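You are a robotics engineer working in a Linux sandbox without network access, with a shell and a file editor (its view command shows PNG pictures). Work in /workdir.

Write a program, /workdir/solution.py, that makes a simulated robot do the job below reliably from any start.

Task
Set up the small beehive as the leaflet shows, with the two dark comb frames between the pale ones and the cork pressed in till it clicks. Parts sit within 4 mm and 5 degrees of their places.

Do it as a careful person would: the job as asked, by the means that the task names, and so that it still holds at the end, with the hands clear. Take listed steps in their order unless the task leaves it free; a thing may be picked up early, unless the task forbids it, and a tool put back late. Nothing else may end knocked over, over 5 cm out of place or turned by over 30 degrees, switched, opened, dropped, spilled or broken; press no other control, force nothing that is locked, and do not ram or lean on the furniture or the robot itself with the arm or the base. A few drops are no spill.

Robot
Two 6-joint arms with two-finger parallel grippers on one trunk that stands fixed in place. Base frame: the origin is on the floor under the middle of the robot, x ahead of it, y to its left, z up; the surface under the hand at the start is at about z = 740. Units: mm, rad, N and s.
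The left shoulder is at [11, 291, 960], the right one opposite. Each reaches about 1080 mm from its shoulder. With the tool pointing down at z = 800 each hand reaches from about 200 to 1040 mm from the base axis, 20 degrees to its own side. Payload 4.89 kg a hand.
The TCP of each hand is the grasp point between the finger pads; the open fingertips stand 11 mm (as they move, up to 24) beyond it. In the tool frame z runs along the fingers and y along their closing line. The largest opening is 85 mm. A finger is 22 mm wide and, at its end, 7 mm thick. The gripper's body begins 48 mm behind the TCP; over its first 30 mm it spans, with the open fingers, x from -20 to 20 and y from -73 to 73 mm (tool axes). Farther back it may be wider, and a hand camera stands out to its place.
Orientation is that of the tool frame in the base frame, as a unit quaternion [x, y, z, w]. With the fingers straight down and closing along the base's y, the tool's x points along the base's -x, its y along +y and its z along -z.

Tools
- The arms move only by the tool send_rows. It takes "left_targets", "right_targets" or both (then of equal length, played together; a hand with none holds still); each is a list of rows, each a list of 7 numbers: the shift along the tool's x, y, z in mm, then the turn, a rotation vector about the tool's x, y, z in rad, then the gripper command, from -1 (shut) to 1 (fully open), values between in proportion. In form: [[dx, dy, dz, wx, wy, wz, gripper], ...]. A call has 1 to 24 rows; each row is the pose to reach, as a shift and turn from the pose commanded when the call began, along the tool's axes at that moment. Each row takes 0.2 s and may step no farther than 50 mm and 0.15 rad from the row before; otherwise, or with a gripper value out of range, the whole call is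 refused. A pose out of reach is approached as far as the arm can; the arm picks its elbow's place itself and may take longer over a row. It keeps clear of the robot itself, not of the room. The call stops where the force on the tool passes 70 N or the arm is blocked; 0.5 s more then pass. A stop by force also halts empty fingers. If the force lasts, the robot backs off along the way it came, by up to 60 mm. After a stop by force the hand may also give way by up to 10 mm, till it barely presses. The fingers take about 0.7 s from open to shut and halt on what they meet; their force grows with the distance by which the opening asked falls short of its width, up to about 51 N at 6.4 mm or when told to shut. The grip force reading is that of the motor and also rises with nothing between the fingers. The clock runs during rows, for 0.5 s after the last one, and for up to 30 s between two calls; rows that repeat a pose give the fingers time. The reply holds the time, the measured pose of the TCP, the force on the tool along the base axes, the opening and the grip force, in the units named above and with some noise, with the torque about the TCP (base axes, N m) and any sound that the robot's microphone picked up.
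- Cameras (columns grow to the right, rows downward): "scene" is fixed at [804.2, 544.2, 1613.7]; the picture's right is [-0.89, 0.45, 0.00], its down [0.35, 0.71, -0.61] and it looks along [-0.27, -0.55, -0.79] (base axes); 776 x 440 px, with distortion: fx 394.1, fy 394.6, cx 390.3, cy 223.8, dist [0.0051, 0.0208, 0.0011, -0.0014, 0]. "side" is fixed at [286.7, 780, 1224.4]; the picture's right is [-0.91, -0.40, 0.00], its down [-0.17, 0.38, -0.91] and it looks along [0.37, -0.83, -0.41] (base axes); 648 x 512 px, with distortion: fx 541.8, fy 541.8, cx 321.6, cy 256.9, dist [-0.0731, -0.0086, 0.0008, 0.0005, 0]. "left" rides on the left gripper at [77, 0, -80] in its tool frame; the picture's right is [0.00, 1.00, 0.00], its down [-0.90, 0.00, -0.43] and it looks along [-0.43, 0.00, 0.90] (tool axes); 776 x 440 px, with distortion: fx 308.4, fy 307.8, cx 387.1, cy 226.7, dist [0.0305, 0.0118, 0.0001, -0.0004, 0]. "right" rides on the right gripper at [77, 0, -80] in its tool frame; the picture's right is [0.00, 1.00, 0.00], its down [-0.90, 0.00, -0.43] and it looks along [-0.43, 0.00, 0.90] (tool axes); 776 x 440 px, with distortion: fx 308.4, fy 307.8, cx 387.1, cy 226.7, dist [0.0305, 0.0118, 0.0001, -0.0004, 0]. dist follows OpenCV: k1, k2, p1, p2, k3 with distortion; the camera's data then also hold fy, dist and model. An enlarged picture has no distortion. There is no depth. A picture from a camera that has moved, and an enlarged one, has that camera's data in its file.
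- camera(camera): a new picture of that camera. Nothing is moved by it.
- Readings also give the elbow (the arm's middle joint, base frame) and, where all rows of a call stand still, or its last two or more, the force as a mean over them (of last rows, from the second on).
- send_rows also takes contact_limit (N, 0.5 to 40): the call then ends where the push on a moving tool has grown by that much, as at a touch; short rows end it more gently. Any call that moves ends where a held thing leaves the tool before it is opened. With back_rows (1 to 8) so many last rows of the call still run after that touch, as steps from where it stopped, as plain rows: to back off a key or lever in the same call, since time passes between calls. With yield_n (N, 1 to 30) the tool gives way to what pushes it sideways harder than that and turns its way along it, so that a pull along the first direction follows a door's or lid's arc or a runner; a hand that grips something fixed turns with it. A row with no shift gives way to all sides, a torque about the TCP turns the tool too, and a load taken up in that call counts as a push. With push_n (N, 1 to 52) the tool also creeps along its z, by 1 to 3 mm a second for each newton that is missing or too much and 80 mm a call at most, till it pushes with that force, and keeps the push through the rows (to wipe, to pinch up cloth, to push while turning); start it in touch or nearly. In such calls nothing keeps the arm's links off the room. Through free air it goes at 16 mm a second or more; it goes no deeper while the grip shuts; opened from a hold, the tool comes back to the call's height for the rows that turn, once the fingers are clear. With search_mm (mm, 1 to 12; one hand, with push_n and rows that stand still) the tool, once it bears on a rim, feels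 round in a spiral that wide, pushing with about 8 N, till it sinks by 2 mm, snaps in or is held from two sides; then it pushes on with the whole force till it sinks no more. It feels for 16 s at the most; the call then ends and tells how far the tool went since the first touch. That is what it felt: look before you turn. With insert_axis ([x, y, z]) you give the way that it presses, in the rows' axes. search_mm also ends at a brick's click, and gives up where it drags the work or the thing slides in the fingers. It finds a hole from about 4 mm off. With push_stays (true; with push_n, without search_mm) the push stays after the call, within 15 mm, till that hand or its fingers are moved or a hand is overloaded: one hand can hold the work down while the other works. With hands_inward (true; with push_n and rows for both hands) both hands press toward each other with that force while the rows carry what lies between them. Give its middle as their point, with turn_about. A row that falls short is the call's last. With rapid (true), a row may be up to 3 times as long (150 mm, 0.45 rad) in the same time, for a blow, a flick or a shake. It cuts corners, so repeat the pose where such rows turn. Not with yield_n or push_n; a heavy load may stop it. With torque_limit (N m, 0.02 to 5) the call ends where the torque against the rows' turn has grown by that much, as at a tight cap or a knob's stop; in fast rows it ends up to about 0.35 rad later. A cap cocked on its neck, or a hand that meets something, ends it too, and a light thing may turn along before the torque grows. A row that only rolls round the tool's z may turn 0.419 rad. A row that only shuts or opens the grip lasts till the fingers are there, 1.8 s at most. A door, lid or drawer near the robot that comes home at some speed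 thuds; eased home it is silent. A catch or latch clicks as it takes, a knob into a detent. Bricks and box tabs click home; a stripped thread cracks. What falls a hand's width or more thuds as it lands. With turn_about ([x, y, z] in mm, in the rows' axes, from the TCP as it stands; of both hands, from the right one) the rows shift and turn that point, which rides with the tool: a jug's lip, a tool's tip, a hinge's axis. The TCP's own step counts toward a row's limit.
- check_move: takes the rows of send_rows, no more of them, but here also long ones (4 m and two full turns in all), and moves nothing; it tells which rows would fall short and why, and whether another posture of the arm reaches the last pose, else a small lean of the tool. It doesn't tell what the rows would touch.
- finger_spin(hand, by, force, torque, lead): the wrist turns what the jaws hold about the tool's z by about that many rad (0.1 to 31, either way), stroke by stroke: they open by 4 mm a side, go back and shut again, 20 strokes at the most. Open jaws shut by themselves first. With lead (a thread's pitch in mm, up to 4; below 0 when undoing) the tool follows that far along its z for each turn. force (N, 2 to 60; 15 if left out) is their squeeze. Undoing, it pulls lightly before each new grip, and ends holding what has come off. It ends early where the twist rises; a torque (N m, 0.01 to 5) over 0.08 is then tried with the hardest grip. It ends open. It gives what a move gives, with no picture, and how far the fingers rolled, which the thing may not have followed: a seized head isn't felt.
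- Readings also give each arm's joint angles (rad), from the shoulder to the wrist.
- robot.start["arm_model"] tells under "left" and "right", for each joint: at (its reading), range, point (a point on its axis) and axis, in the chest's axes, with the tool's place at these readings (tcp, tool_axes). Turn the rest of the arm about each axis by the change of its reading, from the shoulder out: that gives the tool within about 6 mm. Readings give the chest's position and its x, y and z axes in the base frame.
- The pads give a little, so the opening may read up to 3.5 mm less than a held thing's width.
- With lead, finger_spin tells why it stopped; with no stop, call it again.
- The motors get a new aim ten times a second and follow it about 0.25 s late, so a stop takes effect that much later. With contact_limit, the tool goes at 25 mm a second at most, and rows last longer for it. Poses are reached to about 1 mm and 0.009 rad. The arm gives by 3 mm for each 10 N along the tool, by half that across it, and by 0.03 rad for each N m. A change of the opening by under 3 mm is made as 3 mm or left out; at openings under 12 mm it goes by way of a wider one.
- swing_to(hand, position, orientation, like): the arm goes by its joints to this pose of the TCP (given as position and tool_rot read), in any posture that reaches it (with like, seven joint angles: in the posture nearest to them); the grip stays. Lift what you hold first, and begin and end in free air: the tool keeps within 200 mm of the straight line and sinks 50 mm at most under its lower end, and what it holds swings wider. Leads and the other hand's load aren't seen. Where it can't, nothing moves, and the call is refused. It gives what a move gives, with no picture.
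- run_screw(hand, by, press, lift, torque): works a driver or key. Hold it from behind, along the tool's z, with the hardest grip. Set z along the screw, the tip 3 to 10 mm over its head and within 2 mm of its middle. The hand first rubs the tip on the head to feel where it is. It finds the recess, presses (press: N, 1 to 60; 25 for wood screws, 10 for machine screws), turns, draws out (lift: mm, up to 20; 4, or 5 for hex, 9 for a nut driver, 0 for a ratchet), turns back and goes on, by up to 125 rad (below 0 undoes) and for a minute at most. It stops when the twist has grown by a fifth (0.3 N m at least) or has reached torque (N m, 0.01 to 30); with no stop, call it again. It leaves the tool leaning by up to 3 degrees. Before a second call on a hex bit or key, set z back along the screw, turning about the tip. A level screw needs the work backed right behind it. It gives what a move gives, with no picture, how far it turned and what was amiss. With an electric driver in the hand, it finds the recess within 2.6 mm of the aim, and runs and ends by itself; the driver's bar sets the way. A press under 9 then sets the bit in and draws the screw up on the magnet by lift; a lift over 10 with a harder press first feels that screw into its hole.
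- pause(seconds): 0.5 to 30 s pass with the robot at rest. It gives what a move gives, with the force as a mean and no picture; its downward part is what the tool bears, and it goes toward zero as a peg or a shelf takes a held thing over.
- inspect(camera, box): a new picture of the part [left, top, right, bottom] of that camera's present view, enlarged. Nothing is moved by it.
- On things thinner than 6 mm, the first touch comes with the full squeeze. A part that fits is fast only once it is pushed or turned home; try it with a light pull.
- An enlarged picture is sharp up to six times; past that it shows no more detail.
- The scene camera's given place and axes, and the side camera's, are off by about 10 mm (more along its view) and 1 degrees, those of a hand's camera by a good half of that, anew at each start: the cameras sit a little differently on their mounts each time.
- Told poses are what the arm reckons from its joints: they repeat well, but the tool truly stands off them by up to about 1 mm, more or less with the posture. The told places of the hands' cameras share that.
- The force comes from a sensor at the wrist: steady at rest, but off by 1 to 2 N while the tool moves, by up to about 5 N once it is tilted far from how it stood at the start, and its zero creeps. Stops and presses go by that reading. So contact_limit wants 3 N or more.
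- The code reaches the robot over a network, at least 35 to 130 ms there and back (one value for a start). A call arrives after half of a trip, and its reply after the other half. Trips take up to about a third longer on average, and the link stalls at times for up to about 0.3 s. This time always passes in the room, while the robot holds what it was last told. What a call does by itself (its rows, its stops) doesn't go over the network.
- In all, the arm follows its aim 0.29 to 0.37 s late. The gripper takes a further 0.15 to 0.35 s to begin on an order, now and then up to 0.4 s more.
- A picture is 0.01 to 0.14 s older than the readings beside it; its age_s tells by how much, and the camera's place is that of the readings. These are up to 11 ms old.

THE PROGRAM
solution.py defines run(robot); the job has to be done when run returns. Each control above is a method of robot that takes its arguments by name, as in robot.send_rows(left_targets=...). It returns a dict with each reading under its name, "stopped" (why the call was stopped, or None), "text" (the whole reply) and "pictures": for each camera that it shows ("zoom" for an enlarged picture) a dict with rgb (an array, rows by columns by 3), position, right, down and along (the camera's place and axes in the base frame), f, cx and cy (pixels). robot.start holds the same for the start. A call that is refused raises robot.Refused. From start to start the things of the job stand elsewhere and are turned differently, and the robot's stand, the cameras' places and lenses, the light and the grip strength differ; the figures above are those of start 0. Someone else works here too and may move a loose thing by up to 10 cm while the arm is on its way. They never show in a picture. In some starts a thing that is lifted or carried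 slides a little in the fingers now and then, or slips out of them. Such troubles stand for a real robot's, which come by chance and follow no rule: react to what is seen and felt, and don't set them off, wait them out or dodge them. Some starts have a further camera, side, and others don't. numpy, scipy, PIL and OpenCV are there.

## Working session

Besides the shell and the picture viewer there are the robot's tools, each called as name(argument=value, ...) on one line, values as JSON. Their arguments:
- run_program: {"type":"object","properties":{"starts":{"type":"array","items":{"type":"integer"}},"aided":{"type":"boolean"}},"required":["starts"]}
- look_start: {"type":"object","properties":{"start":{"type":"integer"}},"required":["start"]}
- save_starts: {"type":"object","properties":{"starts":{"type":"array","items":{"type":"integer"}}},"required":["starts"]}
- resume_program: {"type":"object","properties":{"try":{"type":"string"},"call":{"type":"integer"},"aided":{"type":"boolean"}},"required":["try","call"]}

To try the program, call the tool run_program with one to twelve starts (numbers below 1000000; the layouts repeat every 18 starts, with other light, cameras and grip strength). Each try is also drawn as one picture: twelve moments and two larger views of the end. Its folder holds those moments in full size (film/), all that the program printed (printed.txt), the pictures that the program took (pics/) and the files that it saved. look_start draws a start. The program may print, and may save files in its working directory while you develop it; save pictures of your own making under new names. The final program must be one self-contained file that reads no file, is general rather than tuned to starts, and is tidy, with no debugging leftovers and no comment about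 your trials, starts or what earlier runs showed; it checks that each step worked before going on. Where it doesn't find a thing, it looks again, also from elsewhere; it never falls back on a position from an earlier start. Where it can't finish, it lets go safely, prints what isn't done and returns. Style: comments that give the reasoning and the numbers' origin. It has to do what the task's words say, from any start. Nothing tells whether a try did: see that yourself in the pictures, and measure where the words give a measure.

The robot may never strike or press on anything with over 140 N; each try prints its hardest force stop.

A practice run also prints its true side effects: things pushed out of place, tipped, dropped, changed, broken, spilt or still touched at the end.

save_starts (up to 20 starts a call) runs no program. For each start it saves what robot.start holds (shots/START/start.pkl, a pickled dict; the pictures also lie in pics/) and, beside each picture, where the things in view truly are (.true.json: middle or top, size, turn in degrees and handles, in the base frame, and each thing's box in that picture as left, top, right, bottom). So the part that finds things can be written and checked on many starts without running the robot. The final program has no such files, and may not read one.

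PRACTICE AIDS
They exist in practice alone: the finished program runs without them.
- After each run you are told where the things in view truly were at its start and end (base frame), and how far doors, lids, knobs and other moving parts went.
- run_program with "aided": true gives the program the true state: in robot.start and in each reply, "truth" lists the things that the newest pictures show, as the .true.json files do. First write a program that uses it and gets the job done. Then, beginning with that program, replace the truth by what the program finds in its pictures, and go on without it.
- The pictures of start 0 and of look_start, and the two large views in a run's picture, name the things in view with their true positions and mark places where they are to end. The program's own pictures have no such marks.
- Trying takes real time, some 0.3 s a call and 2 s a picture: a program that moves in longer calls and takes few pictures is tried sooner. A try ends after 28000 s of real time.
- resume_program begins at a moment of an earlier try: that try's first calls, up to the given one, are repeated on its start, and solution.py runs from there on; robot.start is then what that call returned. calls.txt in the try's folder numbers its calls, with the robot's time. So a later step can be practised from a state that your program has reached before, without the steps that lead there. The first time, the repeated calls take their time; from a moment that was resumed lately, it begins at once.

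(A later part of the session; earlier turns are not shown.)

```bash
cd /workdir && cat src/50_scene.py src/55_parts.py
```

```text
# ---------------------------------------------------------------------------
# The scene: where things are, and how an arm gets about among them.
# ---------------------------------------------------------------------------

class Thing:
    """Something on the table. `rests` are the poses about the origin that it may be found in.
    It is `astray` if it has to be looked for after a setback."""

    def __init__(self, name, model, rests=()):
        self.name, self.rests = name, rests
        self.model, self.usual_model, self.fallen_model = model, model, FALLEN.get(model, model)
        self.surface = surface_points(model.solids)
        self.pose, self.astray = None, False

    @property
    def middle(self):
        return place(self.pose, self.model.middle)


def levelled(pose):
    """The pose of a thing that stands on the table, without the small tilt of a fit."""
    return shift(*pose[:2, 3], TABLE_Z) @ turn(z=heading(pose))


def over(spot, yaw):
    """The tool's pose that has a spot in the middle of its picture, clear of the fingers."""
    return spot @ upright(0, 0, 190, yaw) @ shift(x=50)


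# Places to look from, as (x, y, yaw in degrees) for the left hand; the right one mirrors them.
# From 410 mm up, a strip of 400 x 1000 mm is in view before the fingers, so the first two
# span an arm's half of the table.
LOOKOUTS = ((600, 470, -90), (600, 150, -90), (470, 300, 0), (700, 350, 0), (620, 250, 90),
            (720, 100, 130))
# Here an arm waits for the other, which may have to reach across to all the things on its side.
PARKING = (450, 660, -60)
LOOKOUT_Z = 1150.0
# Steps aside (tool axes) that show a spot from directions some 40 degrees apart.
TRIANGLE = ((0, -130), (110, 0), (0, 130))
# A right fit finds over 80 % of the outline in sight, a wrong one seldom 70 %.
GOOD_FIT = 0.75


class Scene:
    def __init__(self, robot):
        self.arms = left, right = Arm(robot, 'left'), Arm(robot, 'right')
        left.partner, right.partner = right, left
        self.box = Thing('hive box', BOX, spins())
        self.leaflet = Thing('leaflet', LEAFLET, [shift(z=TABLE_Z) @ turn(z=a * DEG)
                                                  for a in range(-130, -49, 8)])
        self.stand = Thing('stand', STAND, spins(through=180))
        self.rack = Thing('rack', RACK)
        self.things, self.table = [self.box, self.leaflet, self.stand, self.rack], None

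    def others(self, thing):
        return [(t.model, t.pose) for t in self.things if t.pose is not None and t is not thing]

    # Finding things

    def search(self, thing, view, guesses=None, freedom=STANDING):
        """The best sound fit of the thing in a picture, away from all that is known already."""
        others, table = self.others(thing), table_top([view])

        def allowed(points):
            free = table.distance(points) < 10
            if thing is self.leaflet:
                return free & (points[:, 0] > self.box.pose[0, 3])
            for model, pose in others:
                local = place(inv(pose), points)
                if model is not RACK and model is not LEAFLET:
                    free &= ((local < model.low - 5) | (local > model.high + 5))[:, :2].any(1)
            return free

        if guesses is None:
            guesses = [pose for _, pose in colour_search(view, thing.model, thing.rests, allowed)]
        if thing.model in (BOX, GATE):
            # Their outlines look much alike from either end.
            guesses += [about_middle(thing.model, g, turn(z=np.pi)) for g in guesses]
        fits = [Fit([view], thing.model, guess, freedom, others=others) for guess in guesses]
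        # The leaflet's foot is a mere strip, which slides along itself unless both ends show.
        cover = 0.7 if thing is self.leaflet else 0.45
        fits = [fit for fit in fits if fit.quality > GOOD_FIT and fit.cover > cover
                and allowed(place(fit.pose, thing.model.middle)[None])[0]]
        return max(fits, key=lambda fit: fit.quality * fit.cover, default=None)

    def finds(self, thing, views, guesses=None):
        """The thing's fits in several pictures, best first."""
        fits = filter(None, (self.search(thing, view, guesses) for view in views))
        return sorted(fits, key=lambda fit: -fit.quality * fit.cover)

    def locate(self, thing, views):
        """Take the best find in one of the pictures that the others bear out."""
        for find in self.finds(thing, views):
            # From farther than 620 mm, edges are too often lost in the blur.
            middle = place(find.pose, thing.model.middle)
            near = [v for v in views if v is find.edges[0].view or norm(v.eye - middle) < 620]
            fit = Fit(near, thing.model, find.pose, STANDING, None, self.others(thing), 6)
            if fit.quality > GOOD_FIT - 0.15:
                thing.pose = fit.pose
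                return True
        return False

    def locate_anyhow(self, thing, views, guesses=()):
        """Find a thing in any attitude: roughly in these pictures, then from close by."""
        model, others = thing.fallen_model, self.others(thing)
        fit, amiss = fit_anyhow(views, model, others, self.table, guesses)
        if fit.quality > 0.35 and amiss < 6:
            close = list(islice(self.circle(shift(*place(fit.pose, model.middle))), 3))
            fit, amiss = fit_anyhow(close or views, model, others, self.table, [fit.pose])
            # Among other things and in their shade, a right fit may find only half its outline.
            if fit.quality > 0.47 and fit.cover > 0.25 and amiss < 3.5:
                thing.model, thing.pose = model, fit.pose
        return thing.pose is not None

    def refit(self, thing, view, freedom=STANDING, about=None, reaches=(6, 10, 24)):
        """Update a known pose from a picture; tells whether the thing was seen.

        Under half its outline, right where it was, is enough to confirm it: an edge is easily
        lost against a like colour. A far reach can land on a neighbour's edge, so it is tried
        only in doubt, and has to do clearly better.
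        """
        def fit(sigma, reach):
            found = Fit([view], thing.model, thing.pose, sigma, about, self.others(thing), reach)
            return found.quality * (found.support >= 20), found.pose

        quality, pose = fit(np.minimum(freedom, NEARBY), 4)
        for reach in reaches:
            if quality < 0.92:
                farther = fit(freedom, reach)
                if farther[0] > max(0.55, quality + (0.04 if farther[0] > GOOD_FIT else 0.2)):
                    quality, pose = farther
        if quality > 0.45:
            thing.pose = pose
        return quality > 0.45

    def lookout(self, arm, spot):
        x, y, yaw = spot
        return upright(x, arm.sign * y, LOOKOUT_Z, arm.sign * yaw * DEG)

    def look_from(self, arm, poses):
        """Pictures from one pose after the other, for as long as the caller wants more."""
        for pose in poses:
            if self.rate(arm, [pose], FULLY_OPEN) > -np.inf and not arm.held:
                arm.opening = FULLY_OPEN
                self.go(arm, pose)
                yield arm.look()

    def look_around(self, arms):
        for spot, arm in product(LOOKOUTS, arms):
            yield from self.look_from(arm, [self.lookout(arm, spot)])

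    def hover(self, spot, yaws):
        """Bring one hand after the other over a spot (a level pose), the handiest first, and look."""
        options = [(arm, [over(spot, yaw)]) for arm, yaw in product(self.arms, yaws)]
        for arm, poses in sorted(options, key=lambda option: -self.rate(*option, FULLY_OPEN)):
            yield from ((arm, view) for view in self.look_from(arm, poses))

    def circle(self, spot):
        """Three pictures of a spot, from far enough apart to tell depth. More come from behind."""
        def merit(option):
            arm, poses = option
            eyes = [(pose @ arm.camera)[:3, 3] for pose in poses]
            hidden = [any(model.hides(place(inv(at), spot[None, :3, 3]), place(inv(at), eye))[0]
                          for model, at in self.others(None)) for eye in eyes]
            return self.rate(arm, poses, FULLY_OPEN) - sum(hidden)

        options = [(arm, [over(spot, yaw) @ shift(*aside) for aside in TRIANGLE])
                   for arm, yaw in product(self.arms, np.arange(8) * np.pi / 4) if not arm.held]
        options.sort(key=merit, reverse=True)
        yield from self.look_from(*options[0])
        yield from self.look_from(*next(
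            option for option in options if gap(option[1][1], options[0][1][1])[1] > 2))

    def calibrate(self, arm, far_view):
        """Find how the arm's camera truly sits, from pictures of the box.

        The wrist rolls through half a turn between three close pictures, so a wrong mount would
        show the box in three places. Two of them face the long walls, which tells the entrance
        side. The far picture adds the camera's turn about the tool's axis.
        """
        box = levelled(self.box.pose)
        poses = [over(box @ shift(z=RIM_Z), a * np.pi / 2) for a in range(4)]
        middle = min((0, 2), key=lambda a: abs(Posture(arm, poses[a]).roll))
        views = []
        for pose in sorted([poses[middle - 1], poses[middle], poses[middle + 1]],
                           key=lambda pose: Posture(arm, pose).roll):
            # Half a turn may end just past the wrist's stop.
            excess = max(0, abs(Posture(arm, pose).roll) - ROLL_RANGE + 0.25)
            self.go(arm, pose @ turn(z=arm.sign * np.sign(Posture(arm, pose).roll) * excess))
            views.append(arm.look())

        def white_found(fits):
            return sum(e.colours.tolist().count('white') for fit in fits for e in fit.edges)

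        fits = max(([Fit([view], BOX, box @ turn(z=twist), FREE, reach=24) for view in views]
                    for twist in (0, np.pi)), key=white_found)
        if min(fit.quality for fit in fits) < 0.6:
            raise Setback('the box was not where it had been seen')
        box = levelled(fits[1].pose)
        far = Fit([far_view], BOX, box, FREE, reach=16)
        edges = [fit.edges[0] for fit in fits + [far] if fit.quality > 0.6]

        def misfit(x):
            return np.concatenate([e.misfit(box @ motion(x[6:]), e.view.told @ motion(x[:6]))
                                   for e in edges])

        # The mount is told to about 6 mm, 10 mm along its view, and 0.6 degrees.
        x, sigma = np.zeros(12), np.r_[6, 6, 10, [0.012] * 3, 50, 50, 0.3, 0.002, 0.002, 0.5]
        for scale in (8, 2, 0.6):
            x = solve(misfit, x, sigma, scale)
        if np.percentile(abs(misfit(x)), 80) > 0.8:
            raise Setback('the pictures of the box disagree')
        arm.mount, self.box.pose = motion(x[:6]), box @ motion(x[6:])
        return views

    # Getting about

    def clearance(self, arm, pose, opening, ignore=()):
        """The least distance from the wrist, the hand and what it holds to the things and to
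        the other hand, up to 40 mm. Either arm may be in `ignore`, like a thing."""
        points, wrist = place(pose, hand_points(round(opening))), Posture(arm, pose).wrist
        least = min(40, wrist[:, 2].min() - WRIST_RADIUS - TABLE_Z)
        if arm.held and arm.held not in ignore:
            held = place(pose @ arm.grasp, arm.held.surface)
            points, least = np.vstack([points, held]), min(least, held[:, 2].min() - TABLE_Z)
        obstacles = [(t.model, t.pose) for t in self.things
                     if t.pose is not None and t is not arm.held and t not in ignore]
        if arm.partner not in ignore:
            obstacles.append((whole_hand(round(arm.partner.width)), arm.partner.pose))
        for model, at in obstacles:
            back = inv(at)
            local = place(back, points)
            local = local[((local > model.low - least) & (local < model.high + least)).all(1)]
            least = min(least, model.distance(local).min(initial=least),
                        model.distance(place(back, wrist)).min() - WRIST_RADIUS)
        return least

    def rate(self, arm, poses, opening=None, ignore=()):
        """How well an arm suits these poses: 0.35 rad to its limits are plenty, and so are 15 mm
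        round the hand, if its `opening` is given; beyond that, less winding and reaching is better."""
        postures = [Posture(arm, pose) for pose in poses]
        spare, clear = min(p.spare for p in postures), 15
        if spare < 0.08:
            return -np.inf
        for pose in poses if opening is not None else ():
            clear = min(clear, self.clearance(arm, pose, opening, [arm.partner, *ignore]))
            if clear < 1:
                return -np.inf
        effort = sum(abs(p.roll) + p.wrist[0, 1] * -arm.sign / 200 for p in postures) / len(poses)
        return min(spare / 0.35, 1) + np.log(clear / 15) / 2 - 0.1 * effort

    def route_clearance(self, arm, stops, enough):
        """The least clearance along a route; it ends early at one that isn't `enough`."""
        least = 40.0
        for start, end in zip([arm.pose] + stops, stops):
            line = Line(arm, start, end, wound=True)
            for share in np.linspace(0, 1, int(line.rows * 1.5) + 2)[1:]:
                pose = line.at(share)
                if Posture(arm, pose).spare < 0:
                    return -np.inf
                least = min(least, self.clearance(arm, pose, arm.opening))
                if least <= enough:
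                    return least
        return least

    def go(self, arm, end, alone=True):
        """Move to a pose by the most direct route that keeps 30 mm from all things, or as much
        as its ends do. The other arm is parked first, unless the two work together."""
        if alone:
            self.park(arm.partner)
        wanted = min(32, *(self.clearance(arm, p, arm.opening) for p in (arm.pose, end))) - 2
        routes = [[end]]
        for inward, z in product((0, 80, 200), (900, 950, 1000, 1050, 1110, 1180)):
            over = [shift(-inward * (p[0, 3] > 600), 0, max(0, z - p[2, 3])) @ p
                    for p in (arm.pose, end)]
            routes.append(over + [end])
        best, clearest = None, min(2, wanted)
        for route in routes:
            clear = self.route_clearance(arm, route, clearest)
            if clear > clearest:
                best, clearest = route, clear
            if clear >= wanted:
                best = route
                break
        if best is None:
            raise Setback(f'no clear way for the {arm.side} arm')
        for stop in best:
            if gap(arm.pose, stop)[0] > 2 or gap(arm.pose, stop)[1] > DEG:
                arm.move(stop, wound=True)

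    def park(self, arm):
        if gap(arm.pose, self.lookout(arm, PARKING))[0] > 10:
            self.go(arm, self.lookout(arm, PARKING), alone=False)


# ---------------------------------------------------------------------------
# The parts: how each is gripped, and where it goes.
# ---------------------------------------------------------------------------

X, Y, Z = np.eye(3)


class Grip:
    """A way to hold a part where it is `width` wide: the tool's pose in the part's frame. The
    fingers come with `room` mm on each side; `drawback` counts against it when one is chosen."""

    def __init__(self, pose, width, room, drawback):
        self.pose, self.width, self.opening, self.drawback = pose, width, width + 2 * room, drawback


def pinches(spots, width, way, across, depths=(0,), swings=(0,), cants=(0,), rooms=(9,)):
    """The grips that come along `way` and close along `across`, with the camera on either side.

    They are swung about the closing line and canted against it (degrees), and the fingertips
    end one of `depths` beyond one of `spots`. In each list, the first is liked best.
    """
    attitude, grips = np.eye(4), []
    attitude[:3, :3] = np.array([np.cross(across, way), across, way]).T
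    for spot, depth, swing, cant, room, roll in product(spots, depths, swings, cants, rooms, (0, np.pi)):
        pose = (shift(*spot) @ attitude @ turn(y=swing * DEG) @ turn(x=cant * DEG) @ turn(z=roll)
                @ shift(z=depth - fingertips(width)))
        amiss = norm(np.subtract(spot, spots[0])) / 4 + depths[0] - depth + 2 * abs(cant) + rooms[0] - room
        grips.append(Grip(pose, width, room, amiss / 40))
    return grips


def both_ways(*values):
    return [0] + [side * value for value in values for side in (1, -1)]


def all_round(step):
    """Closing lines across a round part."""
    return [np.array([np.cos(a), np.sin(a), 0]) for a in np.arange(0, 180, step) * DEG]


class Part(Thing):
    """A thing to be built in, at one of its `seats` (box frame), which are alike but for a turn.

    It is put in with one of `grips`, or with one of `odd_grips` if it has fallen or stands in
    a corner. `first_grips` only serve to pick it up and pass it to the other hand.
    It is lined up at each of `checks`, heights above the seat that lie a few mm over an edge on
    which it could catch, and is carried to `entry` (box axes) from the first of them.
    The fingertips go no lower than `finger_floor` (box frame).
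    """

    def __init__(self, name, model, rests, seat, checks, grips, odd_grips, first_grips=(),
                 turns=2, entry=(0, 0, 30), finger_floor=0.0):
        super().__init__(name, model, rests)
        self.grips, self.odd_grips, self.first_grips = grips, odd_grips, first_grips
        self.checks, self.finger_floor = checks, finger_floor
        self.entry = shift(*entry) @ shift(z=checks[0])
        self.seats = [seat @ turn(z=2 * np.pi * k / turns) for k in range(turns)]
        self.seat, self.home, self.done = None, None, False

    def admits(self, grip):
        """Whether the open hand keeps clear of the part itself."""
        hand, points = whole_hand(round(grip.opening)), hand_points(round(grip.opening))
        return min(self.model.distance(place(grip.pose, points)).min(),
                   hand.distance(place(inv(grip.pose), self.surface)).min()) > 1


def frame_part(name, model, notch_x):
    # The grip is 18 mm deep, as a part may slide in it; deeper, the fingers get too thick for
    # the 14 mm between two frames. Only 7 mm lie between the first notch's frame and the liner:
    # that frame is let go when the fingertips are 1 mm over the liner, and sinks the last bit.
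    by_bar = pinches([(0, 0, 74)], 22, -Z, X)
    askew = pinches([(0, y, 86) for y in both_ways(20)], 22, -Z, X, (10, 4), both_ways(20), rooms=(9, 2))
    # Lying flat, it offers only the ends of its bar; on edge, whichever side is up.
    first = []
    for side, face in product((-1, 1), repeat=2):
        first += pinches([(0, side * y, 86) for y in (72, 76)], 12, face * X, Z, (7, 2),
                         both_ways(20, 40), both_ways(10), (9, 3))
    for side in (-1, 1):
        first += pinches([(0, side * 60, 86)], 22, -side * Y, X, (8,), both_ways(30, 50), rooms=(9, 3))
        first += pinches([(0, side * 52, z) for z in (40, 10)], 19, -side * Y, X, (10,),
                         both_ways(25, 50), rooms=(9, 3))
    first += pinches([(0, y, 7) for y in both_ways(35)], 19, Z, X, (10,), both_ways(35, 55), rooms=(9, 3))
    seat_z = NOTCH_Z - 80
    return Part(name, model, spins(shift(z=RACK_HANG_Z), 180, 10), shift(notch_x, 0, seat_z),
                (RIM_Z - seat_z + 8, RIM_Z - NOTCH_Z + 3), by_bar, askew, first,
                finger_floor=LEDGE_Z + 1 if notch_x == NOTCH_X[0] else 0)


def feeder_part():
    # Lying on its side, its bar can just be reached through the mouth, by a hand that leans far.
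    slanting = pinches([(0, 0, 100)], 12, -Z, Y, (18, 15, 12), both_ways(15, 30, 45))
    outside = pinches([(0, 0, 10)], 42, Z, X, (12,), both_ways(35, 55))
    for side in (-1, 1):
        outside += pinches([(0, side * 53, z) for z in (50, 20)], 43, -side * Y, X, (12,),
                           both_ways(25, 50), rooms=(9, 3))
    return Part('feeder', FEEDER, spins(through=180), shift(BAY_X, 0, FLOOR_Z),
                (RIM_Z - FLOOR_Z + 10, LEDGE_Z - FLOOR_Z + 3),
                pinches([(0, 0, 76)], 12, -Z, Y), slanting, outside)


def gate_part():
    # The hand leans away from the wall. Its camera sees the guides only from the knob's side.
    by_knob = pinches([(0, -17, 69)], 22, -Z, X, swings=(12,))
    by_knob[0].drawback = 1
    knob_up = pinches([(0, -19, 78)], 22, -Z, X, (7, 4), (30, 45, 60), both_ways(8), (9, 3))
    # It mostly lies on its knob, 74.5 degrees from upright. Then only its back can be got at, and
    # that has to go against the box: one hand picks it up by the edges, the other takes the knob.
    first = pinches([(0, -2, z) for z in (38, 30, 46)], 40, -Z, X, (9, 6),
                    np.arange(-48.5, -310, -13), both_ways(3, 8), (9, 3))
    for side in (-1, 1):
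        first += pinches([(side * 10, -2, 35)], 4, -side * X, Y, (6,), both_ways(25, 50), rooms=(9, 4))
    return Part('gate', GATE, spins(shift(y=42, z=3.5) @ turn(x=74.5 * DEG)),
                shift(GUIDES_X, WALL_Y - 0.3, FLOOR_Z), (GUIDES_TOP_Z - FLOOR_Z + 4,),
                by_knob, knob_up, first, turns=1, entry=(0, -20, 15))


def board_part():
    # Gripped along its length, the board lets the camera look past its edge at the rim.
    by_collar = pinches([(0, 0, 9.5)], 44, -Z, X)
    askew = [grip for across in all_round(30)
             for grip in pinches([(0, 0, 17)], 44, -Z, across, (7, 3), both_ways(20), rooms=(9, 3))]
    by_edge = [grip for inward, far in ((X, 94), (-X, 94), (Y, 62), (-Y, 62))
               for grip in pinches([4 * Z - far * inward], 8, inward, Z, (15, 8), both_ways(25, 50))]
    return Part('crown board', BOARD, spins(through=180), shift(z=LEDGE_Z), (RIM_Z - LEDGE_Z + 4,),
                by_collar, askew, by_edge)


def cork_part():
    by_head = [grip for across in all_round(45) for grip in pinches([(0, 0, 8)], 34, -Z, across)]
    slanting = [grip for across in all_round(15)
                for grip in pinches([(0, 0, 19)], 34, -Z, across, (6,), both_ways(35, 50), rooms=(9, 3))]
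    by_shank = [grip for across in all_round(30)
                for grip in pinches([(0, 0, 3)], 26, Z, across, (2,), both_ways(35), rooms=(9, 3))]
    return Part('cork', CORK, spins(through=1), shift(z=LEDGE_Z + 12), (16,),
                by_head, slanting, by_shank, turns=8, finger_floor=LEDGE_Z + 24 + 1)


def roof_part():
    askew = pinches([(x, 0, 82) for x in both_ways(25)], 18, -Z, Y, (10, 6), both_ways(25, 45))
    return Part('roof', ROOF, spins(through=180), shift(z=108), (RIM_Z - 108 + 6,),
                pinches([(0, 0, 70)], 18, -Z, Y), askew)


def parts():
    """The parts in the leaflet's order."""
    return [frame_part('first pale frame', PALE_FRAME, NOTCH_X[0]),
            frame_part('second pale frame', PALE_FRAME, NOTCH_X[3]),
            frame_part('first dark frame', DARK_FRAME, NOTCH_X[1]),
            frame_part('second dark frame', DARK_FRAME, NOTCH_X[2]),
            feeder_part(), gate_part(), board_part(), cork_part(), roof_part()]
```

```bash
cd /workdir && cat src/60_task.py
```

```text
# ---------------------------------------------------------------------------
# The job.
# ---------------------------------------------------------------------------

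# How freely a held part may sit, along the tool's axes: the pads fix its y and two of its
# turns, but it may slide along them and swing about the closing line.
IN_HAND = np.array([8, 0.7, 8, 0.006, 0.15, 0.01])
# A part is first looked at from this far back, where the fingers don't hide it.
STAND_OFF = 110.0
# The hands meet this high, in the middle, and this far in from the table's near edge.
MEETING_Z, MEETING_IN = 1000.0, 170.0
# Where a part catches, it is tried again so far aside (box axes); the play is 1 mm.
NUDGES = ((0, 0), (0, 0), (0, 1), (0, -1), (1, 0), (-1, 0))
# Where a part hides the box, it is first held so far aside and up (box axes) for a look.
GLANCES = [(0, 0, 0)] + [(far * np.cos(a), far * np.sin(a), 20) for far in (50, 110, 190)
                         for a in np.arange(8) * np.pi / 4]
# Things are known to about 1 mm and the arm is true to 1 mm, so this clearance is scant.
TIGHT = 3.0
ATTEMPTS = 8
ALONG_X = (-np.pi / 2, np.pi / 2)  # the yaws at which the fingers close along a spot's x


def best_of(options, trouble):
    """The option, given as (score, ...), with the highest score."""
    score, *best = max(options, key=lambda option: option[0], default=[-np.inf])
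    if score == -np.inf:
        raise Setback(trouble)
    return best


def meetings(spot, giver, first, second):
    """Poses of a part at which the two hands on it form a V, each on its own side."""
    a, b = -first.pose[:3, 2], -second.pose[:3, 2]
    if abs(a @ b) > 0.9:
        return []
    up, across = (a + b) / norm(a + b), giver.sign * (a - b) / norm(a - b)
    attitude = np.eye(4)
    attitude[:3, :3] = np.cross(across, up), across, up
    return [spot @ turn(z=yaw * DEG) @ turn(x=tilt * DEG) @ attitude @ shift(*-second.pose[:3, 3])
            for yaw, tilt in product(both_ways(30), both_ways(15))]


class Job(Scene):
    def __init__(self, robot):
        super().__init__(robot)
        self.parts = parts()
        self.things += self.parts
        self.pale, self.dark, self.frames = self.parts[:2], self.parts[2:4], self.parts[:4]
        self.feeder, self.gate, self.board, self.cork, self.roof = self.parts[4:]

    # Taking stock

    def survey(self):
        """Calibrate both cameras, and find all things."""
        views = []
        for arm in self.arms:
            own = []
            for view in self.look_around([arm]):
                own.append(view)
                # Before the calibration the table may seem 8 mm and half a degree off.
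                fit = self.search(self.box, view, freedom=np.array([50, 50, 8, 0.01, 0.01, 0.5]))
                if fit and len(own) > 1:
                    self.box.pose = fit.pose
                    own += self.calibrate(arm, view)
                    break
            else:
                raise Setback(f'the {arm.side} hand does not find the box')
            for view in own:
                view.pose = view.told @ arm.mount
            views += own
        self.table = table_top(views)
        # The large and plain things come first, as they may hide or mimic the others.
        wanted = (self.roof, self.feeder, self.leaflet, self.rack, self.board, self.gate,
                  self.stand, self.cork)
        for batch in chain([views], ([view] for view in self.look_around(self.arms))):
            for thing in wanted:
                if thing.pose is None:
                    self.find_rack(batch) if thing is self.rack else self.locate(thing, batch)
                # The gate is so light and lopsided that it may lie anyhow.
                if thing is self.gate and thing.pose is None and batch is views:
                    self.locate_anyhow(thing, views)
            if all(thing.pose is not None for thing in wanted):
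                return
        if self.rack.pose is None:
            raise Setback('the frames are not to be found')

    def find_rack(self, views):
        """The frames are hard to tell from the rack's wood but from straight above. A dark one
        shows where to look."""
        for find in self.finds(self.dark[0], views)[:3]:
            spot = levelled(find.pose) @ shift(z=RACK_HANG_Z + DARK_FRAME.high[2])
            for _, view in islice(self.hover(spot, ALONG_X), 2):
                if self.read_rack(view, find.pose):
                    return

    def read_rack(self, view, dark_guess):
        """Find the four slots in a row, about a dark frame, that hold two frames of each kind."""
        dark = max((Fit([view], DARK_FRAME, dark_guess, STANDING, reach=r) for r in (6, 10, 24)),
                   key=lambda fit: fit.quality)
        slots = {k: dark.pose @ shift(RACK_PITCH * k) for k in range(-3, 4)}
        quality = {(k, model): Fit([view], model, slots[k], NEARBY / 2, reach=4).quality
                   for k, model in product(slots, (PALE_FRAME, DARK_FRAME))}
        worst, row = max((min(quality[k, frame.model] for k, frame in zip(row, self.frames)), row)
                         for first in range(-3, 1) for row in permutations(range(first, first + 4)))
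        if dark.quality < GOOD_FIT or worst < 0.55:
            return False
        for k, frame in zip(row, self.frames):
            frame.pose = slots[k]
        self.rack.pose = levelled(dark.pose @ shift(RACK_PITCH * np.mean(row)))
        return True

    def see_box(self, view, reaches=(6, 10, 24)):
        """Measure the box anew, as far as it is in sight."""
        seen = self.refit(self.box, view, reaches=reaches)
        if not seen and view.shows(BOX, self.box.pose, self.others(self.box))[1].sum() > 30:
            self.box.astray = True
            raise Setback('the box is not where it was')
        self.follow_box()

    def follow_box(self):
        for part in self.parts:
            if part.done:
                part.pose = self.box.pose @ part.seat

    def box_sight(self, arm, part, pose, grip):
        """How well the camera would see the box past a part that is held at `pose`, from 0 to 1.
        It takes edges both along and across the box to place it; 12 points of each are ample."""
        others = [(t.model, pose if t is part else t.pose) for t in self.things
                  if t is part or (t.pose is not None and t is not self.box)]
        index, outline, _ = arm.foresee(pose @ grip.pose, grip.width).shows(BOX, self.box.pose, others)
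        return min(1, abs(BOX.tangents[index[outline], :2]).sum(0).min() / 12)

    # Planning

    def takings(self, part, arm, grips):
        """The ways for an arm to pick a part up where it lies, as (score, grip); the plain grips
        and the upright hands come first."""
        leans = [np.arccos(np.clip(-part.pose[2, :3] @ grip.pose[:3, 2], -1, 1)) for grip in grips]
        for lean, grip in sorted(zip(leans, grips), key=lambda way: way[0] / 3 + way[1].drawback):
            pick = part.pose @ grip.pose
            # The arm is true to about 1 mm, so the fingertips stay 2 mm over the table.
            if (lean < 68 * DEG and place(pick, hand_points(grip.width))[:, 2].min() > TABLE_Z + 2
                    and part.admits(grip)):
                poses = [pick @ shift(z=-back) for back in (0, 20, 50, STAND_OFF)]
                poses += [shift(z=up) @ pick for up in (40, part.model.high[2] + 50)]
                score = self.rate(arm, poses, grip.opening, [part]) - lean / 3 - grip.drawback
                if score > -np.inf:
                    yield score, grip

    def least_height(self, part, tool, opening):
        """How high a tool has to stay over this pose, for the fingers to keep off their floor."""
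        return part.finger_floor - place(inv(self.box.pose) @ tool, hand_points(round(opening)))[:, 2].min()

    def putting(self, part, arm, grip):
        """The seat that suits this arm and grip best, as (score, seat)."""
        options = []
        for seat in part.seats:
            put, above = self.box.pose @ seat @ grip.pose, self.box.pose @ part.entry @ seat
            # The usual grips are known to fit, though with next to no room.
            put = shift(z=max(0, self.least_height(part, put, grip.width) + 1)) @ put
            score = min(self.rate(arm, [put], None if grip in part.grips else grip.width + 4, [part]),
                        self.rate(arm, [above @ grip.pose], grip.width, [part]))
            if score > -np.inf:
                options.append((score + self.box_sight(arm, part, above, grip) / 2, seat))
        return max(options, key=lambda option: option[0], default=(-np.inf, None))

    def passings(self, part, giver, first):
        """The ways to pass a part on, as (score, the other hand's grip, the part's pose)."""
        options, taker = [], giver.partner
        spot = shift(np.clip(self.table.corners[:, 0].min() + MEETING_IN, 500, 660), 0, MEETING_Z)
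        for second in part.grips:
            fingers = place(inv(first.pose) @ second.pose, hand_points(round(second.opening)))
            clear = whole_hand(round(first.width + 7)).distance(fingers).min()
            if clear > 5:
                score = self.putting(part, taker, second)[0] - second.drawback + min(clear / 15, 1)
                for pose in meetings(spot, giver, first, second):
                    taking = [pose @ second.pose @ shift(z=-back) for back in (0, STAND_OFF)]
                    options.append((score + self.rate(giver, [pose @ first.pose], first.width, [part])
                                    + self.rate(taker, taking, second.opening, [part]), second, pose))
        return options

    def ways(self, part, arm, grips):
        """The pickings from which a part can get to its seat, as (score, arm, grip)."""
        for score, grip in self.takings(part, arm, grips):
            onward = self.passings(part, arm, grip) if grips is part.first_grips else [
                self.putting(part, arm, grip)]
            score += max((way[0] for way in onward), default=-np.inf)
            if score > -np.inf:
                yield score, arm, grip

    def plan(self, part):
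        """The arm and the grip to pick a part up with, that suit the whole way best, if any do."""
        for grips in (part.grips, part.odd_grips, part.first_grips):
            options = [way for arm in self.arms for way in islice(self.ways(part, arm, grips), 20)]
            if options:
                return max(options, key=lambda option: option[0])[1:]
        return None

    def room(self, part, plan):
        """The clearance round the hand as it picks a part up."""
        if plan is None:
            return 0
        arm, grip = plan
        return self.clearance(arm, part.pose @ grip.pose, grip.opening, [part, arm.partner])

    def clearing(self, part, blocker):
        """The nearest place for a part that hems another in, from which it no longer does."""
        stood, blocker.pose = blocker.pose, None
        plan = self.plan(part)
        room, blocker.pose = self.room(part, plan), stood
        if room < TIGHT:
            return None
        hand = place(part.pose @ plan[1].pose, hand_points(round(plan[1].opening)))
        for far, angle in product((30, 50, 80, 120), np.arange(16) * np.pi / 8):
            pose = shift(far * np.cos(angle), far * np.sin(angle)) @ stood
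            points = place(pose, blocker.surface)
            if (self.table.distance(points).max() < -10
                    and blocker.model.distance(place(inv(pose), hand)).min() > 20
                    and all(model.distance(place(inv(at), points)).min() > 10
                            and blocker.model.distance(place(inv(pose) @ at, model.corners)).min() > 10
                            for model, at in self.others(blocker))):
                return pose
        return None

    # Fetching

    def close_in(self, arm, part, grip, freedom=STANDING):
        """Grip a part, after a look from afar and one from close by."""
        arm.opening, part.astray = grip.opening, True
        for back in (STAND_OFF, 35):
            pose = part.pose @ grip.pose @ shift(z=-back)
            self.go(arm, pose, alone=not arm.partner.held) if back == STAND_OFF else arm.move(pose)
            if not self.refit(part, arm.look(), freedom):
                raise Setback(f'the {part.name} is not where it was')
        arm.move(part.pose @ grip.pose @ shift(z=-28))
        if arm.feel(part.pose @ grip.pose, careful=0, limit=6):
            raise Setback(f'the fingers met something beside the {part.name}')
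        arm.take(part, grip.width)
        arm.used = grip
        part.model = part.fallen_model if grip in part.first_grips else part.usual_model

    def lift(self, arm, pose):
        """The pose straight above at which the hand and its part have come free of all things."""
        poses = [shift(z=z) @ pose for z in range(50, 200, 15)]
        poses = [pose for pose in poses if Posture(arm, pose).spare > 0] or poses[:1]
        return next((p for p in poses if self.clearance(arm, p, arm.width) > 25), poses[-1])

    def make_room(self, part):
        """Shift a part that stands in the way, and is still to be built in anyway."""
        for blocker in (self.roof, self.board, self.feeder):
            if (not blocker.done and blocker is not part and blocker.pose is not None
                    and norm(blocker.middle - part.middle) < blocker.model.radius + 150):
                pose, plan = self.clearing(part, blocker), self.plan(blocker)
                if pose is not None and plan and plan[1] in blocker.grips:
                    self.take_up(blocker, *plan)
                    blocker.home = pose
                    if not self.put_back(plan[0]):
                        raise Setback(f'the {blocker.name} cannot be set down')
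                    return True
        return False

    def fetch(self, part):
        plan = self.plan(part)
        if self.room(part, plan) < TIGHT and self.make_room(part):
            plan = self.plan(part)
        if plan is None:
            raise Setback(f'no arm can take the {part.name} as it lies')
        self.take_up(part, *plan)
        return plan[0]

    def take_up(self, part, arm, grip):
        self.close_in(arm, part, grip)
        part.home, taken = part.pose, arm.grasp
        arm.move(self.lift(arm, arm.pose))
        self.see_held(arm, arm.look())
        # A grip that has lost half its depth might not last the way.
        slid = (arm.grasp @ inv(taken))[2, 3]
        if slid > 9 and grip in part.grips and self.put_back(arm):
            raise Setback(f'the {part.name} slid in the fingers')

    def put_back(self, arm):
        """Set the held part down where it was picked up; tells whether it got there."""
        home = arm.held.home @ inv(arm.grasp)
        above = self.lift(arm, home)
        self.go(arm, above)
        arm.feel(shift(z=-4) @ home, careful=12)
        if gap(arm.pose, home)[0] > 5:
            arm.move(above)
            return False
        arm.held.astray = False
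        arm.release()
        self.get_clear(arm)
        return True

    def hand_over(self, giver):
        part, taker = giver.held, giver.partner
        grip, pose = best_of(self.passings(part, giver, giver.used),
                             f'the {part.name} cannot be passed on')
        self.go(giver, pose @ inv(giver.grasp))
        self.see_held(giver, giver.look())
        # The two arms agree to about 1 mm and a degree.
        self.close_in(taker, part, grip, np.array([3, 3, 3, 0.03, 0.03, 0.03]))
        giver.held = None
        giver.grip(giver.used.width + 12)
        giver.back_off(STAND_OFF)
        self.see_held(taker, taker.look())
        return taker

    def see_held(self, arm, view):
        """Measure how the part sits in the fingers; it may have swung round between them."""
        part, freedom = arm.held, IN_HAND.copy()
        if arm.used in part.first_grips:
            freedom[3:] = 0.1  # narrow edges don't settle it
        elif part is self.board:
            freedom[5] = 0.1  # its collar is round
        if not self.refit(part, view, freedom, arm.pose):
            pads = arm.pose @ shift(z=fingertips(arm.width) - 8)
            fit = max((Fit([view], part.model, pads @ turn(y=swing * DEG) @ inv(pads) @ part.pose,
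                           freedom, arm.pose, self.others(part)) for swing in range(-90, 91, 10)),
                      key=lambda fit: fit.quality * min(fit.support, 60))
            if fit.quality < 0.6 or fit.support < 20:
                raise Setback(f'the {part.name} does not sit in the fingers as it did')
            part.pose = fit.pose
        arm.grasp = inv(arm.pose) @ part.pose

    # Building in

    def goal(self, arm, height, nudge=(0, 0)):
        """The tool's pose that holds its part this high over the seat."""
        return self.box.pose @ shift(*nudge, height) @ arm.held.seat @ inv(arm.grasp)

    def height(self, part):
        return (inv(self.box.pose @ part.seat) @ part.pose)[2, 3]

    def bring(self, arm):
        """Carry the part to the box, and make sure that this stands where it did."""
        part = arm.held
        part.seat, = best_of([self.putting(part, arm, arm.used)], f'the {part.name} cannot be put in')
        options = []
        for glance in GLANCES:
            aside = self.box.pose @ shift(*glance) @ part.entry @ part.seat
            pose = aside @ inv(arm.grasp)
            options.append((self.rate(arm, [pose], arm.width) - norm(glance) / 200
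                            + 3 * self.box_sight(arm, part, aside, arm.used), pose))
        self.go(arm, *best_of(options, f'the {arm.side} arm does not reach the box'))
        view = arm.look()
        self.see_held(arm, view)
        self.see_box(view)
        self.go(arm, self.box.pose @ part.entry @ part.seat @ inv(arm.grasp))

    def line_up(self, arm, height, nudge):
        """Hold the part over its seat; part and box are measured in the same picture, so
        the errors of the camera's and the arm's place drop out."""
        for _ in range(3):
            arm.move(self.goal(arm, height, nudge))
            view = arm.look()
            self.see_held(arm, view)
            self.see_box(view, ())
            off, askew = gap(arm.held.pose, self.goal(arm, height, nudge) @ arm.grasp)
            if off < 2 and askew < 1 * DEG:
                return

    def lower(self, arm, check, below):
        """Take the part from one height down to the next, or, if that is 0, onto its seat."""
        part = arm.held
        for nudge in NUDGES:
            self.line_up(arm, check, nudge)
            # It is aimed 4 mm under the seat, so that the touch tells when it is there.
            lowest = max(below or -4, self.least_height(part, self.goal(arm, 0), arm.width))
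            touched = arm.feel(self.goal(arm, lowest, nudge), careful=12)
            if not touched or self.height(part) < max(lowest, 0) + 2.5:
                return
        raise Setback(f'the {part.name} catches {self.height(part):.0f} mm above its seat')

    def press_cork(self, arm):
        """Press on the cork with shut fingers, harder step by step, until it clicks."""
        arm.back_off(25)
        arm.grip(0)
        arm.feel(arm.pose @ shift(z=18))
        # Such fits take up to 45 N; 52 N is the most that a call may ask.
        for force in (15, 28, 40, 52, 52):
            self.cork.done = 'snap' in arm.heard or 'click' in arm.heard
            if self.cork.done:
                break
            arm.send([arm.aim] * 6, push_n=force)
        # The arm gives under the push, and has to unbend before it moves on.
        arm.send([arm.aim] * 8, push_n=1)

    def put_in(self, arm):
        part = arm.held
        self.bring(arm)
        arm.heard = ''
        for check, below in zip(part.checks, (*part.checks[1:], 0)):
            self.lower(arm, check, below)
        arm.release()
        if part is self.cork:
            self.press_cork(arm)
        arm.back_off(STAND_OFF)
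        self.check_seated(arm, part)
        if not part.done:
            raise Setback(f'the {part.name} is not home')

    def check_seated(self, arm, part):
        """Two pictures, 80 mm apart, tell the part's height as well as its place."""
        views = [arm.look()]
        sides = [arm.pose @ shift(y=side) for side in (-80, 80)]
        self.go(arm, max(sides, key=lambda pose: self.rate(arm, [pose], arm.width)))
        views.append(arm.look())
        for view in views:
            self.see_box(view, [6])
        seat, top = self.box.pose @ part.seat, shift(z=part.model.high[2])
        fit = Fit(views, part.usual_model, seat, NEARBY * [2, 2, 2, 1, 1, 1], None, self.others(part), 4)
        off, askew = gap(seat @ top, fit.pose @ top)
        print('   SEATED', part.name, round(fit.quality, 2), (inv(seat @ top) @ fit.pose @ top)[:3, 3], rotvec(inv(seat) @ fit.pose) / DEG)
        # The task allows 4 mm and 5 degrees. The cork looks home before it is: its click counts.
        part.done |= part is not self.cork and fit.quality > 0.5 and off < 3.5 and askew < 4 * DEG
        if part.done:
            part.model, part.pose, part.astray = part.usual_model, seat, False

    # Setbacks

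    def get_clear(self, arm):
        """Draw an empty hand back, and lift the hand and what it holds over all things."""
        if not arm.held:
            arm.grip(arm.width + 4)
            if self.clearance(arm, arm.pose, arm.width) < 30:
                arm.back_off(STAND_OFF)
        points = place(arm.pose, hand_points(round(arm.width)))
        if arm.held:
            points = np.vstack([points, place(arm.held.pose, arm.held.surface)])
        lift = TABLE_Z + RIM_Z + 30 - points[:, 2].min()
        if lift > 0:
            arm.move(shift(z=lift) @ arm.pose)

    def find_again(self, thing):
        """Look for a thing that was moved or has fallen: near its last place, then all over."""
        last, views = thing.pose, []
        near = [] if last is None else self.circle(shift(*thing.middle[:2], TABLE_Z + RIM_Z))
        thing.pose = None
        try:
            for count, view in enumerate(chain(near, self.look_around(self.arms)), 1):
                views = views[-5:] + [view]
                if thing is self.box:
                    found = self.locate(thing, [view])
                else:
                    found = count % 3 == 0 and self.locate_anyhow(thing, views)
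                if found:
                    thing.astray = False
                    return
            raise Setback(f'the {thing.name} is not to be found')
        finally:
            thing.pose = last if thing.pose is None else thing.pose

    def recover(self, part):
        """Get the hands clear, and find out how things stand now."""
        for arm in sorted(self.arms, key=lambda arm: arm.held is not None):
            self.get_clear(arm)
        holder = self.holder()
        if holder and (self.box.astray or holder.held is not part) and not self.put_back(holder):
            raise Setback(f'the {holder.held.name} cannot be put back')
        if self.box.astray:
            for built_in in self.parts:
                built_in.pose = None if built_in.done else built_in.pose
            self.find_again(self.box)
            self.follow_box()
        if self.holder():
            return
        # What slips out just over its seat may well have dropped into it.
        if part.seat is not None and norm((part.pose - self.box.pose @ part.seat)[:2, 3]) < 30:
            spot = levelled(self.box.pose @ part.seat) @ shift(z=RIM_Z - 50)
            for arm, _ in islice(self.hover(spot, ALONG_X), 1):
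                self.check_seated(arm, part)
        for thing in self.parts:
            if not thing.done and (thing.astray or thing is part):
                self.find_again(thing)

    def holder(self):
        return next((arm for arm in self.arms if arm.held), None)

    def build_in(self, part, again):
        if again or part.pose is None:
            self.recover(part)
        if not part.done:
            arm = self.holder() or self.fetch(part)
            self.put_in(self.hand_over(arm) if arm.used in part.first_grips else arm)

    def leave(self):
        """Put down what is still held, and take both hands away."""
        for arm in sorted(self.arms, key=lambda arm: arm.held is not None):
            self.get_clear(arm)
            if arm.held and not self.put_back(arm):
                raise Setback(f'the {arm.held.name} cannot be put back')
        for arm in self.arms:
            self.park(arm)


def persist(step):
    """Try a step, which is told whether this is a renewed try; tells whether it worked at last."""
    for attempt in range(ATTEMPTS):
        try:
            step(attempt > 0)
            return True
        except Setback as trouble:
            print(f'Setback: {trouble}.')
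    return False


def run(robot):
    job = Job(robot)
    if persist(lambda again: job.survey()):
        for part in job.parts:
            if not persist(lambda again: job.build_in(part, again)):
                break
    persist(lambda again: job.leave())
    missing = [part.name for part in job.parts if not part.done]
    print('Not built in: ' + ', '.join(missing) + '.' if missing else 'The hive is set up.')
```

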